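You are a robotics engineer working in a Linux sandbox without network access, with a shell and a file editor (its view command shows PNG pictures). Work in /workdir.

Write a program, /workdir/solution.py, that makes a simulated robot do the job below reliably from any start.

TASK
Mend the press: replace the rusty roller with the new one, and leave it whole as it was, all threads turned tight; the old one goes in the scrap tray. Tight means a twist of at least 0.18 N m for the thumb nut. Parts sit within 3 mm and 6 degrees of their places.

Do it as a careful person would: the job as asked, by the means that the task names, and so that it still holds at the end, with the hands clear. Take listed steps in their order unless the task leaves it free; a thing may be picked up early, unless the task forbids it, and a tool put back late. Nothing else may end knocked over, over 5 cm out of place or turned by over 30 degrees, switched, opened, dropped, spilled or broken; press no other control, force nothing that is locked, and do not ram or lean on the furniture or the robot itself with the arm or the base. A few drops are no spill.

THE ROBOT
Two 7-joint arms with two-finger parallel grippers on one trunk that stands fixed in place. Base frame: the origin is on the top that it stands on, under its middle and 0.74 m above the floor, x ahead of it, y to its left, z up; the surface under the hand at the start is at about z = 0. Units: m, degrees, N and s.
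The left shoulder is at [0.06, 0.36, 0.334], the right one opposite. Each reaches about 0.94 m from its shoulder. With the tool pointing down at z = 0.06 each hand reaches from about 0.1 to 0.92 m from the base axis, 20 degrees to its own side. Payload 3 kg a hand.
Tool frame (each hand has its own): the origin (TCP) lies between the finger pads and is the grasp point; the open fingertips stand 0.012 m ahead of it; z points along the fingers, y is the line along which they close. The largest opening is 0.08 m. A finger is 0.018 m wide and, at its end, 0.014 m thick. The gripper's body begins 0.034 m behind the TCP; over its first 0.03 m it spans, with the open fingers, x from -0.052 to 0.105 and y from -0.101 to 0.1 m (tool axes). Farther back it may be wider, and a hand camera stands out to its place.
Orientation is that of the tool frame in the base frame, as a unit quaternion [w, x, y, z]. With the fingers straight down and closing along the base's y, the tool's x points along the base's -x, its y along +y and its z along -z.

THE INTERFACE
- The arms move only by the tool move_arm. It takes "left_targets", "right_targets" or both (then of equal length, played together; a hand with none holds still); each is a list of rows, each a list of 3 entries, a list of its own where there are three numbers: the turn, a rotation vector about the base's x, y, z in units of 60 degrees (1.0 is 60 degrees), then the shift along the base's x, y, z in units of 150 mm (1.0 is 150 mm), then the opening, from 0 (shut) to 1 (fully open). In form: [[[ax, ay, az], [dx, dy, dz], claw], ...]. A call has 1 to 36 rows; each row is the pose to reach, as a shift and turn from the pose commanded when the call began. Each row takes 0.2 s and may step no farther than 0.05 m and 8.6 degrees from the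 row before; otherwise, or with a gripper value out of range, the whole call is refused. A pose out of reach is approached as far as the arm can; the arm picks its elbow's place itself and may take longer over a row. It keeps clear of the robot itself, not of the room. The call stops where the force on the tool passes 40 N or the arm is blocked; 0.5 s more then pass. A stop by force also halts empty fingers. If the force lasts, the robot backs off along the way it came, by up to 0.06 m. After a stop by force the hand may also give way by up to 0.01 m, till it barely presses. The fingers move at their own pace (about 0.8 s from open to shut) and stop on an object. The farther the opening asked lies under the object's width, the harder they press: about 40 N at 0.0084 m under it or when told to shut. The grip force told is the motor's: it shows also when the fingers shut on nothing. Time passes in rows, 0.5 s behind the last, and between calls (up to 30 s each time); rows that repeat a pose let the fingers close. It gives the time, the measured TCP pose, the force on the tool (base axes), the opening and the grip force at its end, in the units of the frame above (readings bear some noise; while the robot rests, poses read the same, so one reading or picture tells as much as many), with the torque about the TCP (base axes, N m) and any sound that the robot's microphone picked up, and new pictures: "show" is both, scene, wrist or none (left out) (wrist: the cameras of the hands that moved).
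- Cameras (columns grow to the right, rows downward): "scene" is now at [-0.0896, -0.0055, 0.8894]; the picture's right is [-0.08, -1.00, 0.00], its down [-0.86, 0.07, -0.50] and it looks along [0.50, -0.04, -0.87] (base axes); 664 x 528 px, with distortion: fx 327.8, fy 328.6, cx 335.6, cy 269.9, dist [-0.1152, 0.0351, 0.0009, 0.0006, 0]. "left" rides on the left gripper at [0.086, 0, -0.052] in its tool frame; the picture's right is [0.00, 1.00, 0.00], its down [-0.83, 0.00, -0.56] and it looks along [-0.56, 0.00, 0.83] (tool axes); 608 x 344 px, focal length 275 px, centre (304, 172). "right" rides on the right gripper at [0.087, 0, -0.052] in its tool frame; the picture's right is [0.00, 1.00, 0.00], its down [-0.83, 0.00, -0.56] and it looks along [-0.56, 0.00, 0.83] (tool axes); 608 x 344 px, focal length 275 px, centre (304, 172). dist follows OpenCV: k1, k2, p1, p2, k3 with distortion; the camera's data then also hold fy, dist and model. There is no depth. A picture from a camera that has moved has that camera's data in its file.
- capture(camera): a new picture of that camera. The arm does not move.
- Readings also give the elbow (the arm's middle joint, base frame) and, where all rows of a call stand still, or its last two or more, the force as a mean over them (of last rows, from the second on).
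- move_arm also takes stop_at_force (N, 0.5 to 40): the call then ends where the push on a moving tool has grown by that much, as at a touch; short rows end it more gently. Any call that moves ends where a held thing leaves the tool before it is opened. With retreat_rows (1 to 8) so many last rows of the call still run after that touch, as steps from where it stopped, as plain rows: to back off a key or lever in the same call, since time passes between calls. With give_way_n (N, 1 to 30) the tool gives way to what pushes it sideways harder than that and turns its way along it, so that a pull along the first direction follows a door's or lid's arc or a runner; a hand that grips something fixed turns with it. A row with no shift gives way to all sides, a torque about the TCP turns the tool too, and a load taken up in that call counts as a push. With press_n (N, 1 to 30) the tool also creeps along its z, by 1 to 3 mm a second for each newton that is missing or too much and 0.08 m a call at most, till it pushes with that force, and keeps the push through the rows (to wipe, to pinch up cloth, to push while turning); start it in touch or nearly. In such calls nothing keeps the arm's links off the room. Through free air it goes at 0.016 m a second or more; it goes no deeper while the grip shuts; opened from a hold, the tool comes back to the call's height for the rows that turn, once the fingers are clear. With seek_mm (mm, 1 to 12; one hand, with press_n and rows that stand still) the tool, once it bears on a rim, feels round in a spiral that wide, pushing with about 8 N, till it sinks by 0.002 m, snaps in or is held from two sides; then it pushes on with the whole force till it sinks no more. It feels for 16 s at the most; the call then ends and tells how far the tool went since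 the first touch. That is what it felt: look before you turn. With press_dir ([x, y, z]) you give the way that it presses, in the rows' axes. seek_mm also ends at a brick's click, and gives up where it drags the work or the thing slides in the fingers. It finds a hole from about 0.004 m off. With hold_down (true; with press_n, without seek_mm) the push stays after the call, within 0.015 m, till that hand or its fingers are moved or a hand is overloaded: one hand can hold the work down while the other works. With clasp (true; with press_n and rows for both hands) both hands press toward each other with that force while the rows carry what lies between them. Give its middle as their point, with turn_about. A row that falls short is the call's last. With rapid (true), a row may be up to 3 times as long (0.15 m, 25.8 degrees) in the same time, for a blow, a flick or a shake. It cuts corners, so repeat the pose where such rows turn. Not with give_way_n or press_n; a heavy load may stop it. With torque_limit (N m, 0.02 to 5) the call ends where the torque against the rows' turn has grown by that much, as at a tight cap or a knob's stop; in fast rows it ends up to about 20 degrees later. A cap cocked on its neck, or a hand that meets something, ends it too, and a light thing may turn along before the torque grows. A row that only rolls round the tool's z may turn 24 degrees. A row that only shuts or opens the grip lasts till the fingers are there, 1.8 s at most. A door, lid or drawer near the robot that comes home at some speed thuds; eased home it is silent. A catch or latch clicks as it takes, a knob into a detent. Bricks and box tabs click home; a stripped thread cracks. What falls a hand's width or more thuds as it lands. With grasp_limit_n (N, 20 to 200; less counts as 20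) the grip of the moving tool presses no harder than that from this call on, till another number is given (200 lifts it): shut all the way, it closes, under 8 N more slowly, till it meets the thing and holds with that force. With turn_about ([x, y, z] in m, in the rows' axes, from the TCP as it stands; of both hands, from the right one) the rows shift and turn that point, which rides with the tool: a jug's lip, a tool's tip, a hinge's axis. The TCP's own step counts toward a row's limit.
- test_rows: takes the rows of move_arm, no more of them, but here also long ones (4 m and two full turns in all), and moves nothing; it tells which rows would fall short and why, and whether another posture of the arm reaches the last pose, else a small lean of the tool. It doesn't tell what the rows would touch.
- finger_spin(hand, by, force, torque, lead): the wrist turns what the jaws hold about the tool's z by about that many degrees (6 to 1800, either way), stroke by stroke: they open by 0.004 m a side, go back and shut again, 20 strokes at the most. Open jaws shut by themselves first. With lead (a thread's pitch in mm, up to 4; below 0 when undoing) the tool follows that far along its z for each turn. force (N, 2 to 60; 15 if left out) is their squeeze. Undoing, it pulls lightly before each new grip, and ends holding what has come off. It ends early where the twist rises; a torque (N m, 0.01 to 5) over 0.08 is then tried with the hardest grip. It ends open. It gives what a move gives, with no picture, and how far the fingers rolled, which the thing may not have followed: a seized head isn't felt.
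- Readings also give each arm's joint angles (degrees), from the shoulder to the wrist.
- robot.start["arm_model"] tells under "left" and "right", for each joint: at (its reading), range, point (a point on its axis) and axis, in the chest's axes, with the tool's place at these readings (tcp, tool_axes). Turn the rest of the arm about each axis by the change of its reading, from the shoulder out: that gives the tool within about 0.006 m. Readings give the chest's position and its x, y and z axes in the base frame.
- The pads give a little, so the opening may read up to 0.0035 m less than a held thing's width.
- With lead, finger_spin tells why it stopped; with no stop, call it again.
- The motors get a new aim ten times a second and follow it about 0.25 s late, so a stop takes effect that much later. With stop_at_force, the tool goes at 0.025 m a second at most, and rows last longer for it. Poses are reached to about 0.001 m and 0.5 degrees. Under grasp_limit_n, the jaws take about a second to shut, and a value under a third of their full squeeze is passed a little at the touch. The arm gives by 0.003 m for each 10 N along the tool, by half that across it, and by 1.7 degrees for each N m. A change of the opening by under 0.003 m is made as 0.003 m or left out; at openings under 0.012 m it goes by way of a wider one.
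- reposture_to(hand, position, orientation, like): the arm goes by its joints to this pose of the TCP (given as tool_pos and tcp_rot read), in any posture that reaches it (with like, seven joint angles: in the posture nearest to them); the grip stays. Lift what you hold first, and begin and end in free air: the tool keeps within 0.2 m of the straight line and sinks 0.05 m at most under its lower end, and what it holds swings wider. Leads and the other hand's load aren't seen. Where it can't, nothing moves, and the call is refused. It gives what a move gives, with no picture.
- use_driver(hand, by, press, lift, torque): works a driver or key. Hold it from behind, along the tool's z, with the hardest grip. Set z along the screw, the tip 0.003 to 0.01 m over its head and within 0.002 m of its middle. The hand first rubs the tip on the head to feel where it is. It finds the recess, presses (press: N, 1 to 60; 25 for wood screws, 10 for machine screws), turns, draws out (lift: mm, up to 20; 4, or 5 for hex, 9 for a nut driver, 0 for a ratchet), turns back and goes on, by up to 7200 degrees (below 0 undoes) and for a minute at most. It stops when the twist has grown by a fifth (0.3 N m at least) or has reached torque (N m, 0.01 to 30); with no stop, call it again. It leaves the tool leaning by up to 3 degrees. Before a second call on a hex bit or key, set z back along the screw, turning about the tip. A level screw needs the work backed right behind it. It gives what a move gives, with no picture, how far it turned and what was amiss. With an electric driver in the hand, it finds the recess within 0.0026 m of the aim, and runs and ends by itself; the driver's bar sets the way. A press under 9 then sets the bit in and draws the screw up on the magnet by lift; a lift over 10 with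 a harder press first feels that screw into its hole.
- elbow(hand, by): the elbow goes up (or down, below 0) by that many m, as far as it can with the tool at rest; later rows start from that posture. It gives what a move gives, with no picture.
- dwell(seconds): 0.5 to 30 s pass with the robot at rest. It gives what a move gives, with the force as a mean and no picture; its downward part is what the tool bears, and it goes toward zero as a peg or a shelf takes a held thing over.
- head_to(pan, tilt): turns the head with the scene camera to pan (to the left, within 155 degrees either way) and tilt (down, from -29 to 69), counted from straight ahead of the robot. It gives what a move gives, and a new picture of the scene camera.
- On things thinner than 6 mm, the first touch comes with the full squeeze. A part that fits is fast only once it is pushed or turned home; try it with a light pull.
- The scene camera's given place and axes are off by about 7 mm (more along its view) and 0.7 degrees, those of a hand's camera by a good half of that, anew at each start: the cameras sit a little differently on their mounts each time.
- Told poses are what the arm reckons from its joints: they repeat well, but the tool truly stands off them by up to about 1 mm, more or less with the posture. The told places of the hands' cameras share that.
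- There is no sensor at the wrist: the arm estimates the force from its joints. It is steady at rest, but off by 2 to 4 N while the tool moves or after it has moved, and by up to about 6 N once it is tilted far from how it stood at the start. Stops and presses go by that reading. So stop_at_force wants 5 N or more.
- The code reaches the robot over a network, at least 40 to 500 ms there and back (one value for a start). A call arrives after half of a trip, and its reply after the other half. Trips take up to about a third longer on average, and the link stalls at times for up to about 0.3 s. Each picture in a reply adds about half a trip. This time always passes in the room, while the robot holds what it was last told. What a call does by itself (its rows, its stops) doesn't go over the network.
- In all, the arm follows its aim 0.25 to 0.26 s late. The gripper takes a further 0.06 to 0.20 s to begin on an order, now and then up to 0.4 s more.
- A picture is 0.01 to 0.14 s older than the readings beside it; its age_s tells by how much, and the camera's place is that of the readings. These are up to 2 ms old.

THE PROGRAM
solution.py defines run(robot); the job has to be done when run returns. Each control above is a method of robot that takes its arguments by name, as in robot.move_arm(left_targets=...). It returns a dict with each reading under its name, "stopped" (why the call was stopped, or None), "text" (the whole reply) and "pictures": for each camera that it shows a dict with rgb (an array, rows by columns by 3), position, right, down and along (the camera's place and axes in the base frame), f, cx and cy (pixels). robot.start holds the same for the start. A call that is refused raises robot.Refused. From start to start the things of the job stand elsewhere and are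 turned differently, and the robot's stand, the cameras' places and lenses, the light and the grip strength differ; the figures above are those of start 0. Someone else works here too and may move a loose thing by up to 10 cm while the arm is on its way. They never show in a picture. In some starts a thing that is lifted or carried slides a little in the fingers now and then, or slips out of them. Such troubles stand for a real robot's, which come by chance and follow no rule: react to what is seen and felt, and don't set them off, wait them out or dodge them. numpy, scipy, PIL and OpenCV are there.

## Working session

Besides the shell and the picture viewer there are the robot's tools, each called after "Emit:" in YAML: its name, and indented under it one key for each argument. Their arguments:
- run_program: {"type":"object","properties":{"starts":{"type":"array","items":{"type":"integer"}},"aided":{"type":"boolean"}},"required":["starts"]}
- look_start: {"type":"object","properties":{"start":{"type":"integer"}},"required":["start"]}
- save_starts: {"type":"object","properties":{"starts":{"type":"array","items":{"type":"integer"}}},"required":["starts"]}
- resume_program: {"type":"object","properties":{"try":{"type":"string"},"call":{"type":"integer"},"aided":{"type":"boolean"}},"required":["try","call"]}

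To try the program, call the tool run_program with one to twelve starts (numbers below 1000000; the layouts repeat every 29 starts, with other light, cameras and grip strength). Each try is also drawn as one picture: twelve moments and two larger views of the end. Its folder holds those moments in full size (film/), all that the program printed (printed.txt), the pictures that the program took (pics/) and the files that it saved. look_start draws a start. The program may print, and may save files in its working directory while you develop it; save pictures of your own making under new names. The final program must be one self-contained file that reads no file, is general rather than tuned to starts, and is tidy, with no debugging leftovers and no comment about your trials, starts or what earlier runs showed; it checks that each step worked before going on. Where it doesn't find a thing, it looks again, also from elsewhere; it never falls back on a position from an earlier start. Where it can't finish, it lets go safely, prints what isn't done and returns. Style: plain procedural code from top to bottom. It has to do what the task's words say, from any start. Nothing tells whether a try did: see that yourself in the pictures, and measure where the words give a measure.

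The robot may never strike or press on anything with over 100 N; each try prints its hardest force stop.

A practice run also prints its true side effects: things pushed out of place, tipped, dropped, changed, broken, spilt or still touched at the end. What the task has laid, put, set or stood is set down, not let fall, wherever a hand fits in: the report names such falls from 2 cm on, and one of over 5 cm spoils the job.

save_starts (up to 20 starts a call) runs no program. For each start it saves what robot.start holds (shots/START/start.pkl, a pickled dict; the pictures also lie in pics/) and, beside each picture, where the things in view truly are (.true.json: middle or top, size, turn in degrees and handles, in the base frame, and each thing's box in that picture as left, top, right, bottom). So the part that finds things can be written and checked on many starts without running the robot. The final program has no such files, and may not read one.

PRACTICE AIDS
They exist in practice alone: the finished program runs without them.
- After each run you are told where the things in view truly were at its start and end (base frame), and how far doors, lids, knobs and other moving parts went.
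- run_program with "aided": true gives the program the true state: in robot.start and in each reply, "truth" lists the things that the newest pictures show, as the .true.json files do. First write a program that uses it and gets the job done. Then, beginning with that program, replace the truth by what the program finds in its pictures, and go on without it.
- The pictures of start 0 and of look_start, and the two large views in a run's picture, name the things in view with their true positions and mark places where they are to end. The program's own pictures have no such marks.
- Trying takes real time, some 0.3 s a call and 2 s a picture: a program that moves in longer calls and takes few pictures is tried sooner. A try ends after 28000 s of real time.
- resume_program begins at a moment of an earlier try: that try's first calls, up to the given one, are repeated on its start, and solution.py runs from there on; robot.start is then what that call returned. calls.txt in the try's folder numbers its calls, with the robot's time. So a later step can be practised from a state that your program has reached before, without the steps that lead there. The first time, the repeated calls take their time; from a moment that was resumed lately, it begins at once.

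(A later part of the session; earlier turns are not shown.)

```bash
cd /workdir && wc -l src/*.py && cat src/a_head.py
```

```text
  304 src/a_head.py
  315 src/b_vision.py
  195 src/c_motion.py
  177 src/d_look.py
  375 src/e_task.py
 1366 total
"""Mend the die press: take it apart, change the roller, and put it together again.

Every thing is modelled by boxes and rods. The hand cameras find a thing by its colours and fit
its edges; the arms take it, carry it, feel it into its seat and look whether it sits there.
Lengths are in metres and angles in radians, except where a name or a comment says otherwise.
"""
from contextlib import suppress
from types import SimpleNamespace

import cv2
import numpy as np
from scipy.spatial.transform import Rotation

MM, DEG = 0.001, np.pi / 180
X, Y, Z = np.eye(3)
TEAL, RED, YELLOW, RUST, WHITE, STEEL, BLACK, WOOD, OTHER = range(9)
SIDES = {'right': -1, 'left': 1}
MAT = 9 * MM        # thickness of the mat on the table
CELL = 4 * MM       # grid of the table's map
HOVER = 0.06        # height from which a thing is looked at before it is taken
GAPE = 15 * MM      # by how much the fingers open wider than a thing that they go round
TIGHT = 0.3         # N m
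BACKSWING = 75 * DEG  # how far from its middle the wrist begins a stroke on a thumb nut

# By how much three shifts and three turns may be off.
FLAT = np.array([4 * MM, 4 * MM, 0, 0, 0, 4 * DEG])
FREE = np.array([4 * MM] * 3 + [6 * DEG] * 3)
HELD = np.array([1.5 * MM, 0.5 * MM, 3 * MM, 0.5 * DEG, 3 * DEG, 0.5 * DEG])
MOUNT = np.array([5 * MM] * 3 + [0.6 * DEG] * 3)

inv, norm = np.linalg.inv, np.linalg.norm
job = SimpleNamespace()


class Setback(Exception):
    """A step did not work, but it can be begun again."""


class NoView(Setback):
    """The hand's camera cannot be brought to a place."""


class GiveUp(Exception):
    """The job cannot be finished."""


# ---------------------------------------------------------------- geometry

def pose(place=(0, 0, 0), turn=(0, 0, 0)):
    """The 4 x 4 matrix (or stack of them) for a place and a rotation vector."""
    place, turn = np.broadcast_arrays(np.array(place, float), np.array(turn, float))
    out = np.zeros(place.shape[:-1] + (4, 4))
    out[..., :3, :3] = Rotation.from_rotvec(turn.copy()).as_matrix()
    out[..., :3, 3], out[..., 3, 3] = place, 1
    return out


def nudged(start, shift=(0, 0, 0), turn=(0, 0, 0)):
    """A pose shifted, and turned about its own origin, in base axes."""
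    out = pose(turn=turn) @ start
    out[..., :3, 3] = start[..., :3, 3] + shift
    return out


def aim(place, yaw=0.0, pitch=0.0):
    """A tool pose with the fingers down, leaning about the line of the jaws and turned about the vertical."""
    return pose(place, yaw * Z) @ pose(turn=np.multiply.outer(np.pi + pitch, Y))


def apply(frame, points):
    """Points carried by a pose, or by each of a stack of poses."""
    return points @ frame[..., :3, :3].swapaxes(-1, -2) + (frame[:, None, :3, 3] if frame.ndim > 2 else frame[:3, 3])


def between(first, second):
    """The shift and the rotation vector that lead from one pose to another."""
    turn = Rotation.from_matrix(second[:3, :3] @ first[:3, :3].T).as_rotvec()
    return second[:3, 3] - first[:3, 3], turn


def box(colour, x, y, z):
    """A solid from three ranges in millimetres."""
    low, high = np.array([x, y, z], float).T * MM
    return colour, (low + high) / 2, abs(high - low) / 2, None


def rod(colour, axis, middle, radius, half_length):
    """A cylinder along one of the axes, in millimetres."""
    half = np.where(np.arange(3) == axis, half_length, radius) * MM
    return colour, np.array(middle) * MM, half, axis


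def within(solids, points, margin=0.0):
    """Which of the points lie inside the solids, grown by the margin."""
    found = np.zeros(len(points), bool)
    for _, middle, half, axis in solids:
        off = points - middle
        inside = (abs(off) < half + margin).all(1)
        if axis is not None:
            inside &= norm(np.delete(off, axis, 1), axis=1) < half[axis - 1] + margin
        found |= inside
    return found


def cast(things, origins, rays, shrink=0.0):
    """How far along each ray the first solid lies, and its colour."""
    origins, rays = np.broadcast_arrays(origins, rays)
    depth, colours = np.full(len(rays), np.inf), np.full(len(rays), OTHER)
    lengths = norm(rays, axis=1)
    for thing in things:
        aside = norm(np.cross(apply(thing.pose, thing.middle) - origins, rays), axis=1)
        near = np.flatnonzero(aside < thing.radius * lengths)
        start, ray = apply(inv(thing.pose), origins[near]), rays[near] @ thing.pose[:3, :3] + 1e-12
        for colour, middle, half, axis in thing.solids:
            half, off = half - shrink, start - middle
            one, two = (-half - off) / ray, (half - off) / ray
            enter, leave = np.minimum(one, two).max(1), np.maximum(one, two).min(1)
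            if axis is not None:
                off, flat = np.delete(off, axis, 1), np.delete(ray, axis, 1)
                a, b = (flat * flat).sum(1), (off * flat).sum(1)
                root = b * b - a * ((off * off).sum(1) - half[axis - 1] ** 2)
                enter = np.maximum(enter, (-b - np.sqrt(abs(root))) / a)
                leave = np.where(root > 0, np.minimum(leave, (-b + np.sqrt(abs(root))) / a), -1)
            hit = (leave > enter) & (enter > 0) & (enter < depth[near])
            depth[near[hit]], colours[near[hit]] = enter[hit], colour
    return depth, colours


def spread(half, spacing):
    """Evenly spaced values between -half and half, as a column."""
    count = max(2, int(2 * half / spacing))
    return ((np.arange(count) + 0.5) * 2 / count - 1)[:, None] * half


def creases(solids, spacing):
    """Points on the sharp edges of joined solids, and the edges' directions there."""
    axes, rows = np.eye(3), []
    for _, middle, half, axis in solids:
        for k in range(3) if axis is None else [axis]:
            u, v, w = axes[k - 2], axes[k - 1], axes[k]
            for a in (-1, 1):
                if axis is None:
                    run = middle + spread(0.9 * half[k], spacing) * w
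                    rows += [np.broadcast_arrays(run + (a * u + b * v) * half, w, a * u, b * v)
                             for b in (-1, 1)]
                else:
                    angle = spread(np.pi, min(0.8, spacing / half[k - 1]))
                    out = np.cos(angle) * u + np.sin(angle) * v
                    rows += [np.broadcast_arrays(middle + (out + a * w) * half, np.cross(w, out), out, a * w)]
    points, along, one, two = (np.vstack(column) for column in zip(*rows))
    beyond, left, right = (within(solids, points + 0.2 * MM * way) for way in (one + two, one - two, two - one))
    sharp = np.where(beyond, left != right, left == right)
    return points[sharp], along[sharp]


def skin(thing, spacing):
    """Points on a thing as seen from its six sides, the side that each faces, and its colour."""
    rows = []
    for k in range(3):
        first, second = (spread(thing.half[k - i], spacing) * np.eye(3)[k - i] for i in (1, 2))
        sheet = (first[:, None] + second).reshape(-1, 3) + thing.middle
        for side in (np.eye(3)[k], -np.eye(3)[k]):
            depth, colours = cast([thing], sheet + side, -side)
            hit = depth < np.inf
            rows.append((sheet[hit] + (1 - depth[hit, None]) * side, np.tile(side, (hit.sum(), 1)), colours[hit]))
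    columns = [np.concatenate(column) for column in zip(*rows)]
    order = np.random.default_rng(0).permutation(len(columns[0]))
    return [column[order] for column in columns]


def shape(solids, at=np.eye(4)):
    """Solids with a pose and their bounds."""
    low = np.min([middle - half for _, middle, half, _ in solids], 0)
    high = np.max([middle + half for _, middle, half, _ in solids], 0)
    return SimpleNamespace(solids=solids, pose=at, middle=(low + high) / 2, half=(high - low) / 2,
                           radius=norm(high - low) / 2)


def model(name, solids, round_about=None, **traits):
    """A thing that can be looked for. Its pose is None while it is unseen or sits on the press.

    round_about is the axis of a round thing; twins are the turns after which it looks the same.
    """
    thing = shape(solids, None)
    thing.name, thing.round_about, thing.lost, thing.seated = name, round_about, False, False
    thing.creases = creases(solids, 1.2 * MM + thing.radius / 25)
    thing.skin = skin(shape(solids), thing.radius / 8)
    thing.twins = pose(turn=[0 * Z, np.pi * Z])
    if round_about is not None:
        spins = pose(turn=np.arange(360)[:, None] * DEG * np.eye(3)[round_about])
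        thing.twins = (thing.twins[:, None] @ spins).reshape(-1, 4, 4)
    vars(thing).update({'faces': 1, **traits})
    return thing


def centre(thing):
    return apply(thing.pose, thing.middle)


def lowest(thing, place):
    """The height of a thing's lowest point at a pose, or at each of a stack of poses."""
    return apply(place, thing.creases[0])[..., 2].min(-1)


def nearest(thing, place, like):
    """Of the poses in which a thing looks the same as at place, the one that is turned most like another."""
    options = place @ thing.twins
    return options[np.einsum('nij,ij->n', options[:, :3, :3], like[:3, :3]).argmax()]


def apart(thing, first, second):
    """By how much two poses of a thing differ at its far ends."""
    shift, turn = between(first, nearest(thing, second, first))
    return norm(shift) + thing.radius * norm(turn)


# ---------------------------------------------------------------- the things of the job

def part(name, solids, seat, grips, rim, entry=0, faces=6, **traits):
    """A removable part, in millimetres and degrees.

    seat: its place on the press. grips: the height on it where the fingers close, the hand's turn
    there and its width between them; the first is the grip for work on the press, the others are for
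    a part that lies badly. rim: how far over its seat it can first touch the press on its way down.
    entry: how far over its seat it comes to rest unscrewed. faces: on how many sides it can lie.
    """
    (grip, jaws, width), *pinches = np.array(grips) * (MM, DEG, MM)
    return model(name, solids, seat=pose(np.array(seat) * MM), grip=aim(grip * Z, jaws), width=width,
                 pinches=pinches, rim=rim * MM, entry=entry * MM, faces=faces, **traits)


def roller(name, colour):
    solids = [rod(colour, 1, (0, 0, 0), 15.9, 46.5), rod(STEEL, 1, (0, 0, 0), 10, 52.3),
              rod(STEEL, 1, (0, 0, 0), 7.3, 68.8)]
    return part(name, solids, (0, 0, 93), [(3, 90, 32)], 40, faces=1, round_about=1)


def press_model():
    """The press with the parts that sit on it."""
    solids = [box(TEAL, (-60, 60), (-74.5, 74.5), (0, 11.5)), rod(STEEL, 1, (0, 0, 56), 15.7, 50),
              rod(STEEL, 1, (0, -76, 56), 4, 9), box(STEEL, (-6, 6), (-89, -84), (20, 62)),
              rod(WHITE, 1, (0, -105, 26), 7, 14)]
    for s in (-1, 1):
        solids += [box(TEAL, (-32, 32), (53 * s, 67 * s), (11.5, 85.5)),
                   box(TEAL, (8, 32), (53 * s, 67 * s), (85.5, 122)),
                   box(TEAL, (-32, -8), (53 * s, 67 * s), (85.5, 122)),
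                   box(WHITE, (18 * s, 58 * s), (-53, 53), (68, 71)),
                   rod(STEEL, 2, (20 * s, 60 * s, 133), 3, 11)]
    solids += [(colour, middle + thing.seat[:3, 3], half, axis)
               for thing in job.parts if thing.seated for colour, middle, half, axis in thing.solids]
    return model('press', solids)


def make_things():
    cover = [box(TEAL, (-37.5, 37.5), (-77.5, 77.5), (0, 32)), box(WHITE, (-7, 7), (-27.5, 27.5), (32, 50))]
    plate = [box(WHITE, (-32, 32), (-72, 72), (0, 8)), box(BLACK, (-6.5, 6.5), (-18.5, 18.5), (8, 26))]
    nut = [rod(RED, 2, (0, 0, 10), 13.3, 6), rod(STEEL, 2, (0, 0, 2), 7, 2)]
    block = [box(YELLOW, (-7.5, 7.5), (-7.5, 7.5), (0, 22))]
    block += [box(YELLOW, (-12, 12), (7.5 * s, 10.3 * s), (5.5, 22)) for s in (-1, 1)]
    tray = [box(YELLOW, (-40, 40), (-90, 90), (0, 4))]
    tray += [box(YELLOW, (37 * s, 40 * s), (-90, 90), (4, 28)) for s in (-1, 1)]
    tray += [box(YELLOW, (-37, 37), (87 * s, 90 * s), (4, 28)) for s in (-1, 1)]
    job.cover = part('cover', cover, (0, 0, 122), [(46, 90, 14), (41, 90, 14), (42, 0, 55)], 25, seated=True)
    job.plate = part('top plate', plate, (0, 0, 122.5), [(21.5, 90, 14), (17, 90, 14), (18, 0, 37), (4, 90, 64)], 22,
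                     seated=True)
    job.nuts = [part(f'{side} thumb nut', nut, (20 * s, 60 * s, 130), [(16, 90, 27), (10, 90, 27)], 14, entry=6,
                     round_about=2, seated=True) for side, s in SIDES.items()]
    job.blocks = [part(f'{side} bearing block', block, (0, 60 * s, 100), [(23, 0, 21), (12, 0, 21), (13, 90, 24)], 23,
                       seated=True) for side, s in SIDES.items()]
    job.old, job.new = roller('rusty roller', RUST), roller('new roller', STEEL)
    job.old.seated = True
    job.parts = [job.cover, job.plate, *job.nuts, *job.blocks, job.old, job.new]
    job.press, job.tray = press_model(), model('scrap tray', tray)


def set_seated(thing, seated):
    """Makes a part a piece of the press, or a thing of its own again."""
    thing.seated, thing.pose = seated, None if seated else job.press.pose @ thing.seat
    vars(job.press).update(vars(press_model()), pose=job.press.pose)


def known(*besides):
    """The loose things whose places are known."""
    return [thing for thing in [job.press, job.tray, *job.parts]
            if thing.pose is not None and not any(thing is other for other in besides)]


def fingers(tool, gap):
    """The two fingers, as far as they can hide something from the hand's camera."""
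    g = gap / 2 / MM
    pads = [box(BLACK, (-11, 11), (g * s, (g + 16) * s), (-40, 13)) for s in (-1, 1)]
    links = [box(WHITE, (-12, 12), ((g + 8) * s, (g + 40) * s), (-50, -4)) for s in (-1, 1)]
    return shape(pads + links, tool)


def hand_points(gap):
    """Points on the fingers, the gripper's body, its camera and the wrist, in the tool frame."""
    g = gap / 2 / MM
    grids = [np.mgrid[-52:40:9j, -101:101:18j, -100:-34:2j], np.mgrid[40:108:7j, -30:30:6j, -75:-34:2j],
             np.mgrid[-55:55:3j, -55:55:3j, -160:-100:3j], np.mgrid[-100:100:6j, -100:100:6j, -270:-160:3j]]
    for s in (-1, 1):
        grids += [np.mgrid[-9:9:4j, g * s:(g + 14) * s:3j, -10:12:2j],
                  np.mgrid[-10:10:4j, g * s:(g + 26) * s:4j, -34:-10:2j]]
    return np.hstack([grid.reshape(3, -1) for grid in grids]).T * MM
```

```bash
cd /workdir && cat src/b_vision.py
```

```text
# ---------------------------------------------------------------- seeing

def ramp(values, zero, one):
    return np.clip((values - zero) / (one - zero), 0, 1)


def colour_maps(image):
    """For each pixel and colour, from 0 to 1, how well they match. Light counts from that of the mat."""
    light = image.max(2)
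    plain = light - image.min(2) < 0.19 * light
    mat = np.clip(np.median(np.r_[light[plain & (light < 95)], 60]), 35, 85)
    white = np.median(np.vstack([image[plain & (light > 1.7 * mat)], np.ones(3)]), 0)
    hue, strength, light = cv2.split(cv2.cvtColor(np.float32(image * white.mean() / white / mat), cv2.COLOR_RGB2HSV))
    teal, red, yellow, rust, wood = (ramp(abs((hue - middle + 180) % 360 - 180), width + 4, width - 4)
                                     for middle, width in ((178, 26), (355, 13), (42, 15), (18, 11), (38, 18)))
    return np.dstack([teal * ramp(strength, 0.25, 0.4), red * ramp(strength, 0.35, 0.5),
                      yellow * ramp(strength, 0.5, 0.62), rust * ramp(strength, 0.25, 0.4),
                      ramp(strength, 0.24, 0.16) * ramp(light, 1.2, 1.6),
                      ramp(strength, 0.3, 0.18) * (0.35 + 0.65 * ramp(light, 1.15, 1.5)),
                      ramp(strength, 0.45, 0.3) * ramp(light, 1.75, 1.35),
                      wood * ramp(strength, 0.18, 0.26) * ramp(light, 1.1, 1.5), np.zeros_like(hue)])


def make_view(picture, hand, tool, gap):
    image = cv2.GaussianBlur(picture['rgb'].astype(np.float32), (0, 0), 0.7)
    told = pose(picture['position'])
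    told[:3, :3] = np.array([picture['right'], picture['down'], picture['along']]).T
    return SimpleNamespace(image=image, colours=colour_maps(image), told=told, hand=hand, f=picture['f'],
                           centre=np.array([picture['cx'], picture['cy']]) - 0.5,
                           size=np.array(image.shape[1::-1]), fingers=fingers(tool, gap))


def camera(view):
    """The camera's pose: as told, and corrected for how it sits on its mount."""
    return view.told @ job.mounts[view.hand]


def project(view, points):
    """The pixels of points, their depths, and which of them lie in the picture."""
    local = apply(inv(camera(view)), points)
    pixels = local[..., :2] / np.maximum(local[..., 2:], MM) * view.f + view.centre
    return pixels, local[..., 2], ((pixels > 2) & (pixels < view.size - 3)).all(-1)


def sight(view, pixels):
    """The camera's place, and the rays through pixels, one unit deep."""
    eye = camera(view)
    return eye[:3, 3], np.c_[(pixels - view.centre) / view.f, np.ones(len(pixels))] @ eye[:3, :3].T


def sample(image, pixels):
    """Interpolated values at a two-dimensional array of pixels."""
    pixels = pixels.astype(np.float32)
    return cv2.remap(image, pixels[..., 0], pixels[..., 1], cv2.INTER_LINEAR, borderMode=cv2.BORDER_REPLICATE)


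def unhidden(view, points, others):
    eye = camera(view)[:3, 3]
    return project(view, points)[2] & (cast(others + [view.fingers], eye, points - eye, 0.3 * MM)[0] > 1)


def outline(thing, eye):
    """Points on a thing's sharp edges and on the flanks of its rods, and the edges' directions."""
    rows, eye = [thing.creases], apply(inv(thing.pose), eye)
    for _, middle, half, axis in thing.solids:
        if axis is not None:
            along = np.eye(3)[axis]
            toward = (eye - middle) * (1 - along)
            lean = min(1, half[axis - 1] / norm(toward))
            for side in (-1, 1):
                out = (lean * toward + side * np.sqrt(1 - lean ** 2) * np.cross(along, toward)) / norm(toward)
                points = middle + out * half + spread(0.9 * half[axis], 3 * MM) * along
                points = points[~within(thing.solids, points + 0.2 * MM * out)]
                rows.append((points, np.tile(along, (len(points), 1))))
    points, along = (np.vstack(column) for column in zip(*rows))
    return apply(thing.pose, points), along @ thing.pose[:3, :3].T


def find_edges(view, thing, reach):
    """Looks for each visible edge point of a thing within reach pixels of where it should be."""
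    scene = known(thing) + [thing]
    points, along = outline(thing, camera(view)[:3, 3])
    seen = unhidden(view, points, scene)
    if seen.sum() < 4:
        return None
    points, pixels = points[seen], project(view, points[seen])[0]
    run = project(view, points + 0.1 * MM * along[seen])[0] - pixels
    run /= norm(run, axis=1)[:, None] + 1e-12
    across = run[:, ::-1] * (1, -1)
    steps = np.arange(-reach - 2, reach + 2.1, 0.5)
    lines = pixels[:, None] + steps[:, None] * across[:, None]
    profile = np.mean([sample(view.image, lines + k * run[:, None]) for k in (-1.5, 0, 1.5)], 0)
    slope = norm(profile[:, 5:-3] - profile[:, 3:-5], axis=2)
    contrast = slope / (profile[:, 4:-4].mean(2) + 30)
    index = np.arange(len(points))
    maps = view.colours[tuple(np.clip(lines.round().astype(int), 0, view.size - 1).T[::-1])].transpose(1, 0, 2)
    before, after = (cast(scene + [view.fingers], *sight(view, pixels + k * across))[1] for k in (-1.5, 1.5))
    fitting = 1.0
    for part_of_line, own, facing in ((maps[:, :-8], before, after), (maps[:, 8:], after, before)):
        fitting = fitting * np.where(own[:, None] == OTHER, 1 - part_of_line[index, :, facing],
                                     part_of_line[index, :, own])
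    merit = contrast / (contrast + 0.1) * (0.4 + 0.6 * fitting)
    peaks = (slope[:, 1:-1] >= slope[:, :-2]) * (slope[:, 1:-1] > slope[:, 2:])
    best = (merit[:, 1:-1] * peaks * np.exp(-(steps[5:-5] / reach) ** 2)).argmax(1) + 1
    low, peak, high = (slope[index, best + k] for k in (-1, 0, 1))
    offset = steps[best + 4] + 0.25 * np.clip((low - high) / np.minimum(low - 2 * peak + high, -1e-6), -1, 1)
    weight = peaks.any(1) * ramp(contrast[index, best], 0.025, 0.1) * (0.4 + 0.6 * fitting[index, best])
    return SimpleNamespace(points=points, pixels=pixels, across=across, merit=merit, offset=offset,
                           weight=weight, border=before != after)


def vote(views, thing, slack, axes):
    """Moves a thing to that of many poses nearby where its edges meet those in the pictures best."""
    start = thing.pose
    for scale, reach in ((1.2, 30), (0.4, 14), (0.15, 8)):
        poses, votes, count = scatter(thing.pose, slack * scale, 1500, axes), 0, 1
        for view in views:
            edges = find_edges(view, thing, reach)
            if edges is not None:
                own = apply(inv(thing.pose), edges.points)
                pixels = project(view, apply(poses, own))[0]
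                steps = (((pixels - edges.pixels) * edges.across).sum(2) + reach) * 2
                merit = cv2.blur(edges.merit, (reach // 4 * 2 - 1, 1))
                votes += merit[np.arange(len(own)), np.clip(steps.round().astype(int), 0, 4 * reach)].sum(1)
                count += len(own)
        turns = Rotation.from_matrix(poses[:, :3, :3] @ start[:3, :3].T).as_rotvec()
        strain = np.c_[(poses[:, :3, 3] - start[:3, 3]) @ axes, turns @ axes] / (slack + 1e-6)
        thing.pose = poses[np.argmax(votes / count - 0.008 * (strain ** 2).sum(1))]


def fit(views, things, slack, axes=np.eye(3), mount_slack=None, reaches=(4, 3, 2)):
    """Moves things, and with mount_slack the camera on its mount, till the edges agree.

    slack tells by how much each of three shifts and three turns, in the given axes, may be off.
    """
    slack = np.r_[np.tile(slack, len(things)), np.zeros(6) if mount_slack is None else mount_slack]
    total = np.zeros(len(slack))
    for reach in reaches:
        rows, offsets, weights = [np.zeros((0, len(slack)))], [[]], [[]]
        for view in views:
            eye = camera(view)
            for k, thing in enumerate(things):
                edges = find_edges(view, thing, reach)
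                if edges is None:
                    continue
                local = apply(inv(eye), edges.points)
                pull = np.c_[edges.across, -(edges.across * local[:, :2]).sum(1) / local[:, 2]] * view.f / local[:, 2:]
                push = pull @ eye[:3, :3].T
                row = np.zeros((len(local), len(slack)))
                row[:, 6 * k:6 * k + 6] = np.c_[push @ axes, np.cross(edges.points - thing.pose[:3, 3], push) @ axes]
                row[:, -6:] = -np.c_[pull, np.cross(local, pull)]
                rows.append(row * slack), offsets.append(edges.offset), weights.append(edges.weight)
        rows, offsets, weights = np.vstack(rows), np.concatenate(offsets), np.concatenate(weights)
        step = np.zeros(len(slack))
        for width in np.geomspace(reach, reach / 4, 8):
            weighted = rows.T * weights / (1 + ((offsets - rows @ step) / width) ** 2)
            step = np.linalg.solve(weighted @ rows + np.eye(len(slack)), weighted @ offsets - total)
        total += step
        moves = (step * slack).reshape(-1, 2, 3)
        for thing, (shift, turn) in zip(things, moves):
            thing.pose = nudged(thing.pose, axes @ shift, axes @ turn)
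        job.mounts[views[0].hand] = job.mounts[views[0].hand] @ pose(*moves[-1])


def agreement(views, thing):
    """From 0 to 1, how well the pictures show the thing where it is thought to be."""
    inner = apply(thing.pose, thing.middle + thing.half / 2 * [[1, 1, 0], [1, -1, 0], [-1, 1, 0], [-1, -1, 0]])
    if any(within(other.solids, apply(inv(other.pose), inner)).sum() > 2 for other in known(thing)):
        return 0
    if lowest(thing, thing.pose) < on_map(job.floor, inner).min() - 5 * MM:
        return 0
    sums = np.full(5, 1e-9)
    for view in views:
        points, sides, colours = thing.skin
        points = apply(thing.pose, points)
        area = np.maximum(0, ((camera(view)[:3, 3] - points) * (sides @ thing.pose[:3, :3].T)).sum(1))
        seen = unhidden(view, points, known(thing) + [thing])
        column, row = project(view, points[seen])[0].round().astype(int).T
        sums[:3] += area.sum(), area[seen].sum(), area[seen] @ view.colours[row, column, colours[seen]]
        edges = find_edges(view, thing, 3)
        if edges is not None:
            count = np.where(edges.border, 1, 0.3)
            sums[3:] += count.sum(), count @ (ramp(edges.weight, 0, 0.6) * ramp(abs(edges.offset), 1.8, 0.8))
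    whole, visible, coloured, expected, found = sums
    return ramp(visible / whole, 0.03, 0.12) * ramp(coloured / visible, 0.2, 0.75) * found / expected


def evidence(view, thing):
    """Per pixel and colour, how much better the thing explains it than what else is known there."""
    pixels = np.dstack(np.meshgrid(*(np.arange(0, n, 2) for n in view.size)))
    depth, behind = cast(known(thing) + [view.fingers], *sight(view, pixels.reshape(-1, 2)))
    maps = view.colours[::2, ::2]
    behind = behind.reshape(maps.shape[:2] + (1,))
    explained = np.take_along_axis(maps, behind, 2)
    width = int(thing.radius * view.f / camera(view)[2, 3]) + 6
    around = cv2.blur(maps * (behind == OTHER), (width, width))
    return maps - np.maximum(explained, 0.3 + 0.5 * around), depth.reshape(maps.shape[:2])


def rate(thing, poses, views, proofs, count):
    """How much of the pictures each of many poses of a thing would explain."""
    points, sides, colours = (column[:count] for column in thing.skin)
    scores = np.zeros(len(poses))
    for view, (gain, depth) in zip(views, proofs):
        for k in range(0, len(poses), 2000):
            local = (inv(camera(view)) @ poses[k:k + 2000]).astype(np.float32)
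            x, y, z = (local[:, :3, :3] @ points.T.astype(np.float32) + local[:, :3, 3:]).transpose(1, 0, 2)
            z = np.maximum(z, MM)
            eye = -np.einsum('nji,nj->ni', local[:, :3, :3], local[:, :3, 3])
            area = np.maximum(0, eye @ sides.T - (points * sides).sum(1)) / norm(eye, axis=1)[:, None]
            column, row = (((w / z * view.f + c) / 2).round().astype(int) for w, c in zip((x, y), view.centre))
            seen = (column >= 0) & (column < depth.shape[1]) & (row >= 0) & (row < depth.shape[0])
            column, row = column * seen, row * seen
            scores[k:k + 2000] += (area * seen * (z < depth[row, column] + 3 * MM) * gain[row, column, colours]).sum(1)
    return scores


def settle(views, thing, slack, axes=np.eye(3)):
    """Refines a pose that is nearly right, and gives its agreement."""
    vote(views, thing, slack, axes)
    fit(views, [thing], slack, axes)
    return agreement(views, thing)


def search(views, thing, guesses, slack, tries=5):
    """Refines the most telling of many guessed poses. Leaves the best one and gives its agreement."""
    proofs = [evidence(view, thing) for view in views]
    scores, poses, qualities = rate(thing, guesses, views, proofs, 90), [], []
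    for _ in range(tries):
        first = thing.pose = guesses[scores.argmax()]
        for scale in (1.5, 1, 0.5):
            near = scatter(thing.pose, FLAT * scale, 150)
            thing.pose = near[rate(thing, near, views, proofs, 400).argmax()]
        qualities.append(settle(views, thing, slack)), poses.append(thing.pose)
        alike = np.einsum('nij,ij->n', guesses[:, :3, :3], first[:3, :3]) > 2.7
        scores[alike & (norm(guesses[:, :3, 3] - first[:3, 3], axis=1) < thing.radius / 2)] = -np.inf
    best = np.argmax(qualities * np.maximum(rate(thing, np.array(poses), views, proofs, 400), 1e-6))
    thing.pose = poses[best]
    return qualities[best]


def scatter(start, slack, count, axes=np.eye(3)):
    """A pose, followed by random ones around it."""
    moves = job.random.normal(size=(count, 6)) * slack
    moves[0] = 0
    return nudged(start, moves[:, :3] @ axes.T, moves[:, 3:] @ axes.T)


def lying(thing, place, reach, count, askew=0.0):
    """Random poses near a place, of a thing that rests on the mat or on something: on a face, or askew."""
    rests = pose(turn=np.array([0 * X, 2 * X, X, -X, Y, -Y]) * 90 * DEG)
    face = job.random.integers(thing.faces, size=count) * job.random.integers(2, size=count)
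    leans = job.random.normal(size=(count, 3)) * (X + Y) * 25 * DEG * (job.random.random((count, 1)) < askew)
    poses = pose(turn=leans) @ pose(turn=job.random.uniform(-np.pi, np.pi, (count, 1)) * Z) @ rests[face]
    middles = np.c_[place[:2] + job.random.uniform(-reach, reach, (count, 2)), np.ones(count)]
    ground, below = on_map(job.floor, middles), 1 - cast(known(thing), middles, -Z)[0]
    middles[:, 2] = np.where(job.random.random(count) < 0.7, np.maximum(below, ground), ground)
    poses[:, :3, 3] = middles + (abs(poses[:, 2, :3]) @ thing.half)[:, None] * Z - poses[:, :3, :3] @ thing.middle
    return poses[on_map(job.clutter, middles) < ground + 0.06]


# ---------------------------------------------------------------- the map of the table

def blank_map():
    job.cells = np.mgrid[-0.2:1.0:CELL, -0.9:0.9:CELL, 0:1][..., 0].transpose(1, 2, 0)
    job.bare, job.open, job.mat = np.zeros((3, *job.cells.shape[:2]), bool)
    job.floor = job.clutter = np.full(job.cells.shape[:2], MAT)


def on_map(layer, points):
    index = ((points[..., :2] - job.cells[0, 0, :2]) / CELL).round().astype(int)
    index = np.clip(index, 0, np.array(layer.shape) - 1)
    return layer[index[..., 0], index[..., 1]]


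def depth_in(region):
    """For each cell of a region, how far it lies from the region's edge."""
    return cv2.distanceTransform(np.uint8(region), cv2.DIST_L2, 5) * CELL


def map_table(views):
    """Notes where the pictures show bare mat or table. Whatever covers the rest may be steep and tall."""
    ground = job.press.pose[2, 3]
    points = job.cells.reshape(-1, 3) + ground * Z
    for view in views:
        seen = np.flatnonzero(unhidden(view, points, known()))
        column, row = project(view, points[seen])[0].round().astype(int).T
        job.bare.flat[seen] = view.colours[row, column, BLACK] > 0.7
        job.open.flat[seen] |= view.colours[row, column, WOOD] > 0.6
    taken = tops() > -np.inf
    if not job.mat.any():
        _, labels = cv2.connectedComponents(np.uint8(depth_in(job.bare | taken) > 2 * CELL))
        patch = cv2.findNonZero(np.uint8(labels == on_map(labels, centre(job.press))))
        corners = np.int32(cv2.boxPoints(cv2.minAreaRect(patch)).round())
        job.mat = depth_in(cv2.fillConvexPoly(np.ones(labels.shape, np.uint8), corners, 0)) <= 2 * CELL
        job.floor = np.where(job.mat, ground, ground - MAT)
    job.bare &= job.mat
    job.clutter = job.floor + np.clip(2 * (depth_in(~(job.mat | job.open | taken)) - CELL), 0, 0.26)


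def tops(*besides):
    """For each cell, the height of the known thing that stands there."""
    return 1 - cast(known(*besides), job.cells.reshape(-1, 3) + Z, -Z)[0].reshape(job.cells.shape[:2])


def skyline(*besides):
    return np.maximum(tops(*besides), job.clutter)


def clash(tools, gap, heights):
    """For each of a stack of tool poses, how deep the hand would reach into what stands on the table."""
    points = apply(tools, hand_points(gap))
    return (on_map(heights, points) - points[..., 2]).max(1)
```

```bash
cd /workdir && cat src/c_motion.py src/d_look.py
```

```text
# ---------------------------------------------------------------- moving

def call(control, **arguments):
    """Works a control that gives readings. Tells why it stopped, if it did."""
    try:
        job.reply = getattr(job.robot, control)(**arguments)
    except job.robot.Refused as refusal:
        raise Setback(f'{control} was refused: {refusal}')
    return job.reply['stopped']


def reading(name):
    return job.reply[f'{job.hand}_{name}']


def measured():
    w, x, y, z = reading('tcp_rot')
    return pose(reading('tool_pos'), Rotation.from_quat([x, y, z, w]).as_rotvec())


def from_shoulder(place, hand):
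    return place[..., :2] - job.reply['chest position'][:2] - job.arms[hand]['point'][0][:2]


def in_range(place, hand):
    distance = norm(from_shoulder(place, hand), axis=-1)
    return (distance > 0.31) & (distance < 0.78)


def easy_yaw(place):
    """The hand's turn at which the wrist stands in the middle of its range."""
    away = from_shoulder(place, job.hand)
    return np.arctan2(away[..., 1], away[..., 0]) + SIDES[job.hand] * np.mean(job.arms[job.hand]['range'][6]) * DEG


def wrap(angle):
    return (angle + np.pi) % (2 * np.pi) - np.pi


def twist(tool):
    """How far a pose turns the wrist from the middle of its range."""
    return wrap(np.arctan2(-tool[..., 0, 1], tool[..., 1, 1]) - easy_yaw(tool[..., :3, 3]))


def wound():
    """How far the wrist stands from the middle of its range."""
    return SIDES[job.hand] * (reading('joint angles')[6] - np.mean(job.arms[job.hand]['range'][6])) * DEG


def course(goal):
    """The shift, lean and turn about the vertical that lead to a pose within the wrist's range."""
    winding = wrap(wound() + twist(goal) - twist(job.tool)) - wound()
    swing = winding + wrap(easy_yaw(goal[:3, 3]) - easy_yaw(job.tool[:3, 3]))
    return *between(job.tool, nudged(goal, turn=-swing * Z)), swing


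def part_way(start, way, shares):
    shift, lean, swing = way
    return [nudged(nudged(start, share * shift, share * lean), turn=share * swing * Z) for share in shares]


def targets(path):
    """Tool poses as the rows of a call."""
    return {f'{job.hand}_targets': [[(turn / (60 * DEG)).tolist(), (shift / 0.15).tolist(), job.opening / 0.08]
                                    for shift, turn in (between(job.tool, tool) for tool in path)]}


def move(path, **options):
    """Plays tool poses and keeps track of the commanded pose and of the held thing. Tells if it touched."""
    way = path[-1][:3, 3] - job.tool[:3, 3]
    stopped = call('move_arm', **targets(path), **options) or ''
    shift, turn = between(path[-1], measured())
    if 'as much as was asked' in stopped:
        job.tool = nudged(path[-1], way * (shift @ way) / (way @ way))
    elif stopped or norm(shift) > 4 * MM or norm(turn) > 3 * DEG:
        job.tool = measured()
    else:
        job.tool = nudged(path[-1], 0.25 * shift, 0.25 * turn)
    if job.held:
        thing = job.held
        thing.pose = measured() @ job.hold
        if 'left the tool' in stopped or reading('finger_gap') < 0.5 * job.span:
            job.held, thing.lost = None, True
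            raise Setback(f'the {thing.name} slipped out of the fingers')
    if 'out of reach' in job.reply['text']:
        job.tool, job.cramped = measured(), True
        raise Setback('the arm fell short')
    if stopped and 'stop_at_force' not in options:
        raise Setback(f'the hand met something: {stopped}')
    return bool(stopped)


def line(goal):
    """Goes straight to a pose through free air, starting and ending softly."""
    start, way = job.tool, course(goal)
    rows = 1.5 * max(norm(way[0]) / (0.035 if job.held else 0.047), (norm(way[1]) + abs(way[2])) / (8.2 * DEG))
    legs = int(rows / 27) + 1
    times = np.linspace(0, 1, int(rows / legs) + 3)[1:]
    for leg in range(legs):
        move(part_way(start, way, (leg + times ** 2 * (3 - 2 * times)) / legs))


def touch(shift, force=6, pace=3 * MM):
    """Shifts the hand slowly till it meets something. Tells whether it did."""
    legs = int(norm(shift) / pace / 35) + 1
    shares = np.linspace(0, 1, int(norm(shift) / pace / legs) + 2)[1:, None] / legs
    return any(move([nudged(job.tool, step) for step in shares * shift], stop_at_force=force) for _ in range(legs))


def hang(tool):
    """How far the fingers or the held thing reach below the tool centre."""
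    if not job.held:
        return 0.015
    return max(0.015, tool[2, 3] - lowest(job.held, tool @ job.hold))


def raised(tool, level):
    return nudged(tool, max(0, level - tool[2, 3]) * Z)


def safe_level(goal):
    """The height at which the hand passes over all that is known to stand on its way to a pose."""
    start, way = job.tool, goal[:2, 3] - job.tool[:2, 3]
    if norm(way) < 0.01 and norm(between(start, goal)[1]) < 8 * DEG:
        return 0
    level = max(start[2, 3], goal[2, 3], 0 if job.held else 0.22)
    for thing in known(job.held):
        off = centre(thing)[:2] - start[:2, 3]
        if norm(off - way * np.clip(off @ way / (way @ way + 1e-9), 0, 1)) < thing.radius + 0.1:
            top = centre(thing)[2] + abs(thing.pose[2, :3]) @ thing.half
            level = max(level, top + max(hang(start), hang(goal)) + 0.015)
    return level


def reachable(goal):
    """Whether the arm can travel to a pose."""
    level = safe_level(goal)
    path = [raised(tool, level) for tool in part_way(job.tool, course(goal), np.linspace(0, 1, 7))]
    path += [raised(goal, (level + goal[2, 3]) / 2), goal]
    return 'fall short' not in job.robot.test_rows(**targets(path))['text']


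def travel(goal, opening=0.08):
    """Goes up, across and down. Empty fingers take on the opening on the way across."""
    level = safe_level(goal)
    if job.tool[2, 3] < level - 3 * MM:
        line(raised(job.tool, level))
    if not job.held:
        job.opening = min(opening, 0.08)
    if goal[2, 3] < level - 3 * MM:
        line(raised(goal, level))
    line(goal)


def set_jaws(opening):
    job.opening = min(opening, 0.08)
    move([job.tool] * 3)


def spin(nut, degrees, **options):
    """Turns a thumb nut in strokes that keep the wrist off its stops. Tells why it stopped, if it did."""
    line(nudged(job.tool, turn=(np.sign(degrees) * BACKSWING - wound()) * Z))
    stopped = call('finger_spin', hand=job.hand, by=degrees, lead=float(np.sign(degrees)), **options) or ''
    job.tool, job.opening = measured(), reading('finger_gap')
    if 'come off' not in stopped and job.opening < nut.width + 4 * MM:
        set_jaws(nut.width + 8 * MM)
    return stopped


def take_hand(hand):
    job.hand = hand
    job.tool, job.opening = measured(), min(0.08, reading('finger_gap'))


def unwind():
    """If the arm is cramped or its upper arm twisted, brings it to a plain posture high over the press."""
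    if not job.cramped and abs(reading('joint angles')[2]) < 35:
        return
    place = job.press.pose[:3, 3] * (1, 1, 0) + 0.36 * Z
    for share in (0, 0.1, 0.2, 0.3):
        if job.tool[2, 3] < 0.28:
            with suppress(Setback):
                line(nudged(raised(job.tool, 0.3), share * (place - job.tool[:3, 3]) * (1, 1, 0)))
    x, y, z, w = Rotation.from_matrix(aim(place, easy_yaw(place))[:3, :3]).as_quat()
    ahead, aside = from_shoulder(place, job.hand)
    call('reposture_to', hand=job.hand, position=place.tolist(), orientation=[w, x, y, z],
         like=[float(abs(np.arctan2(aside, ahead)) / DEG), -15, 0, 125, 0, 70, -45])
    job.tool, job.cramped = measured(), False


def rest():
    """Takes the hand in use out of the way."""
    travel(aim((0.33, 0.62 * SIDES[job.hand], 0.4)))


# ---------------------------------------------------------------- looking for things

def look():
    picture = job.robot.capture(camera=job.hand)['pictures'][job.hand]
    return make_view(picture, job.hand, measured(), reading('finger_gap'))


def look_at(target, stands):
    """Pictures of a place from stands (turn of the wrist and lean in degrees, distance), or from near them."""
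    views, heights = [], cv2.dilate(skyline(job.held), np.ones((9, 9)))
    for turn, pitch, distance in stands:
        turns = sorted(range(-135, 136, 15), key=lambda other: abs(other - turn))
        for farther, other in ((farther, other) for farther in (0, 0.07, 0.14) for other in turns[:9]):
            tool = aim(target, easy_yaw(target) + other * DEG, pitch * DEG)
            tool = tool @ pose(-np.array([0.086, 0, -0.052]) - (distance + farther) * np.array([-0.56, 0, 0.83]))
            free = clash(tool[None], 0.08, heights)[0] < -hang(tool)
            near = norm(from_shoulder(tool[:3, 3], job.hand)) < 0.72
            if free and near and abs(twist(tool)) < 140 * DEG and reachable(tool):
                travel(tool)
                views.append(look())
                break
    if not views:
        raise NoView('the hand cannot get a view')
    return views


def teal_places(picture):
    """Where the largest teal patches of a scene picture lie, taken at half the press's height."""
    image = cv2.GaussianBlur(picture['rgb'].astype(np.float32), (0, 0), 0.7)
    _, _, stats, middles = cv2.connectedComponentsWithStats(np.uint8(colour_maps(image)[..., TEAL] > 0.5))
    lens = np.array([[picture['f'], 0, picture['cx']], [0, picture.get('fy', picture['f']), picture['cy']], Z])
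    places = []
    for k in 1 + np.argsort(-stats[1:, cv2.CC_STAT_AREA])[:2]:
        right, down = cv2.undistortPoints(middles[k].reshape(1, 1, 2), lens, picture.get('dist')).ravel()
        ray = right * picture['right'] + down * picture['down'] + picture['along']
        place = picture['position'] + ray * (0.11 - picture['position'][2]) / ray[2]
        if ray[2] < 0 and in_range(place, job.hand):
            places.append(place)
    return places


def calibrate(place):
    """Finds the press near a place, and from it how the hand's camera sits. Gives the pictures if that worked."""
    press, former, mount = job.press, job.press.pose, job.mounts[job.hand]
    views = look_at(place * (1, 1, 0) + (press.middle[2] + 0.06) * Z,
                    [(-90, 0, 0.2), (0, -20, 0.22), (0, 30, 0.26), (90, 0, 0.2)])
    search(views[:1], press, lying(press, place, 0.07, 15000), 2 * FLAT)
    first, places = press.pose, []
    for view in views:
        search([view], press, scatter(first, FLAT * (3, 3, 0, 0, 0, 0.6), 600), FLAT, tries=1)
        places.append(press.pose[:3, 3])
    press.pose = nudged(first, np.mean(places, 0) - first[:3, 3])
    fit(views, [press], FLAT + (0, 0, MM, 0, 0, 0), mount_slack=MOUNT, reaches=(20, 14, 10, 7, 5))
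    fit(views, [press], FLAT + (0, 0, MM, 0, 0, 0), mount_slack=MOUNT, reaches=(4, 3, 2, 2))
    if former is not None:
        press.pose = nearest(press, press.pose, former)
    if len(views) > 2 and min(agreement([view], press) for view in views) > 0.4:
        return views
    press.pose, job.mounts[job.hand] = former, mount
    return None


def find_press():
    """Looks round with the head for the press, then measures it with the hand's camera."""
    for pan, tilt in ((0, 62), (0, 62), (30, 55), (-30, 55), (0, 40)):
        call('head_to', pan=pan, tilt=tilt)
        for place in teal_places(job.reply['pictures']['scene']):
            views = calibrate(place)
            if views:
                return views
        rest()
    raise GiveUp('the press is nowhere to be seen')


def use_hand_for(*places):
    """Changes to the other hand if that reaches the places better."""
    other, = set(SIDES) - {job.hand}
    mine, others = ([in_range(place, hand) for place in places] for hand in (job.hand, other))
    if others > mine and not job.held:
        rest()
        take_hand(other)
        return True
    return False


def measure(thing, slack):
    """Looks closely and from three sides at a thing that has been spotted. Gives its agreement."""
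    views = look_at(centre(thing), [(side, 5, 0.15 + thing.radius) for side in (-90, 0, 90)])
    guesses = lying(thing, centre(thing), 0.02 + thing.radius / 2, 20000, askew=0.4 * thing.lost)
    search(views, thing, np.vstack([guesses, scatter(thing.pose, slack, 300)]), slack, tries=12)
    fit(views, [thing], slack)
    quality = agreement(views, thing)
    if quality > 0.42:
        map_table(views)
    return quality


def find(thing):
    """Looks for a thing where it was last, then all over the table."""
    last = job.press.pose if thing.pose is None else thing.pose
    slack, thing.lost = (FREE, True) if hasattr(thing, 'seat') else (FLAT, False)
    around = [(0, -0.2), (0, 0.2), (-0.15, 0), (0.15, 0), (0.1, -0.45), (0, 0.45), (0.25, -0.25)]
    places = [last[:3, 3]] * 2 + [apply(job.press.pose, np.array([u, v, 0])) for u, v in around] + [last[:3, 3]]
    best, found = 0.42, None
    for k, place in enumerate(places):
        place = place * (1, 1, 0) + 0.04 * Z
        with suppress(NoView):
            views = look_at(place, [(60 * (-1) ** k, 20, 0.34 - 0.04 * (k % 2))])
            map_table(views)
            guesses = [last[None], lying(thing, place, 0.16 if k == 0 else 0.27, 50000, askew=0.2 * thing.lost)]
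            if hasattr(thing, 'seat'):
                guesses.append(pose(np.linspace(0, thing.rim, 8)[:, None] * Z) @ job.press.pose @ thing.seat)
            if search(views, thing, np.vstack(guesses), slack, tries=8) > 0.2:
                quality = measure(thing, slack)
                if quality > best:
                    best, found = quality, thing.pose
        thing.pose = last
        if best > 0.55:
            break
    if found is None:
        raise Setback(f'the {thing.name} is nowhere to be seen')
    thing.pose, thing.lost = nearest(thing, found, last), False


def still_there(thing, view):
    """Brings a resting thing's pose up to date, and tells whether it lay where it was thought to lie."""
    before = thing.pose
    quality, settled = settle([view], thing, FLAT), thing.pose
    guesses = scatter(before, np.array([0.05, 0.05, 0, 0, 0, 15 * DEG]), 5000)
    if search([view], thing, guesses, FLAT, tries=3) < max(0.4, quality + 0.08):
        thing.pose = settled if quality > 0.4 else before
        if quality > 0.4 and apart(thing, before, settled) < 8 * MM:
            return True
    thing.pose = nearest(thing, thing.pose, before)
    find(thing)
    return False


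def check_on(thing):
    """Goes to look whether a thing lies where it is thought to lie."""
    return still_there(thing, look_at(centre(thing), [(0, 0, 0.15 + thing.radius)])[0])


def check_hold(view, ignore=0.0):
    """Measures how the held thing sits in the fingers; a change under ignore is taken for noise."""
    thing, tool = job.held, measured()
    for slack in (HELD, 2.5 * HELD):
        thing.pose = tool @ job.hold
        if settle([view], thing, slack, tool[:3, :3]) > 0.4:
            if apart(thing, tool @ job.hold, thing.pose) > ignore:
                job.hold = inv(tool) @ thing.pose
            break
    thing.pose = tool @ job.hold


def survey():
    """Finds the press, the scrap tray and the new roller, and maps the free places around them."""
    take_hand('left')
    find_press()
    rest()
    take_hand('right')
    views = find_press()
    wide = [view for side in (-0.2, 0.2) for view in look_at(apply(job.press.pose, side * Y), [(0, 25, 0.4)])]
    either_way, qualities = job.press.pose @ job.press.twins, []
    for job.press.pose in either_way:
        qualities.append(agreement(wide, job.press))
    job.press.pose = either_way[np.argmax(qualities)]
    map_table(views + wide)
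    for thing in (job.tray, job.new):
        guesses = lying(thing, job.press.pose[:3, 3], 0.36, 100000)
        on_mat = on_map(depth_in(job.floor == job.floor.max()), guesses[:, :3, 3]) > thing.half[0] + 2 * CELL
        if search(wide, thing, guesses[on_mat], FLAT, tries=8) < 0.4:
            thing.pose = None
            find(thing)
        thing.pose = nearest(thing, thing.pose, job.press.pose)
```

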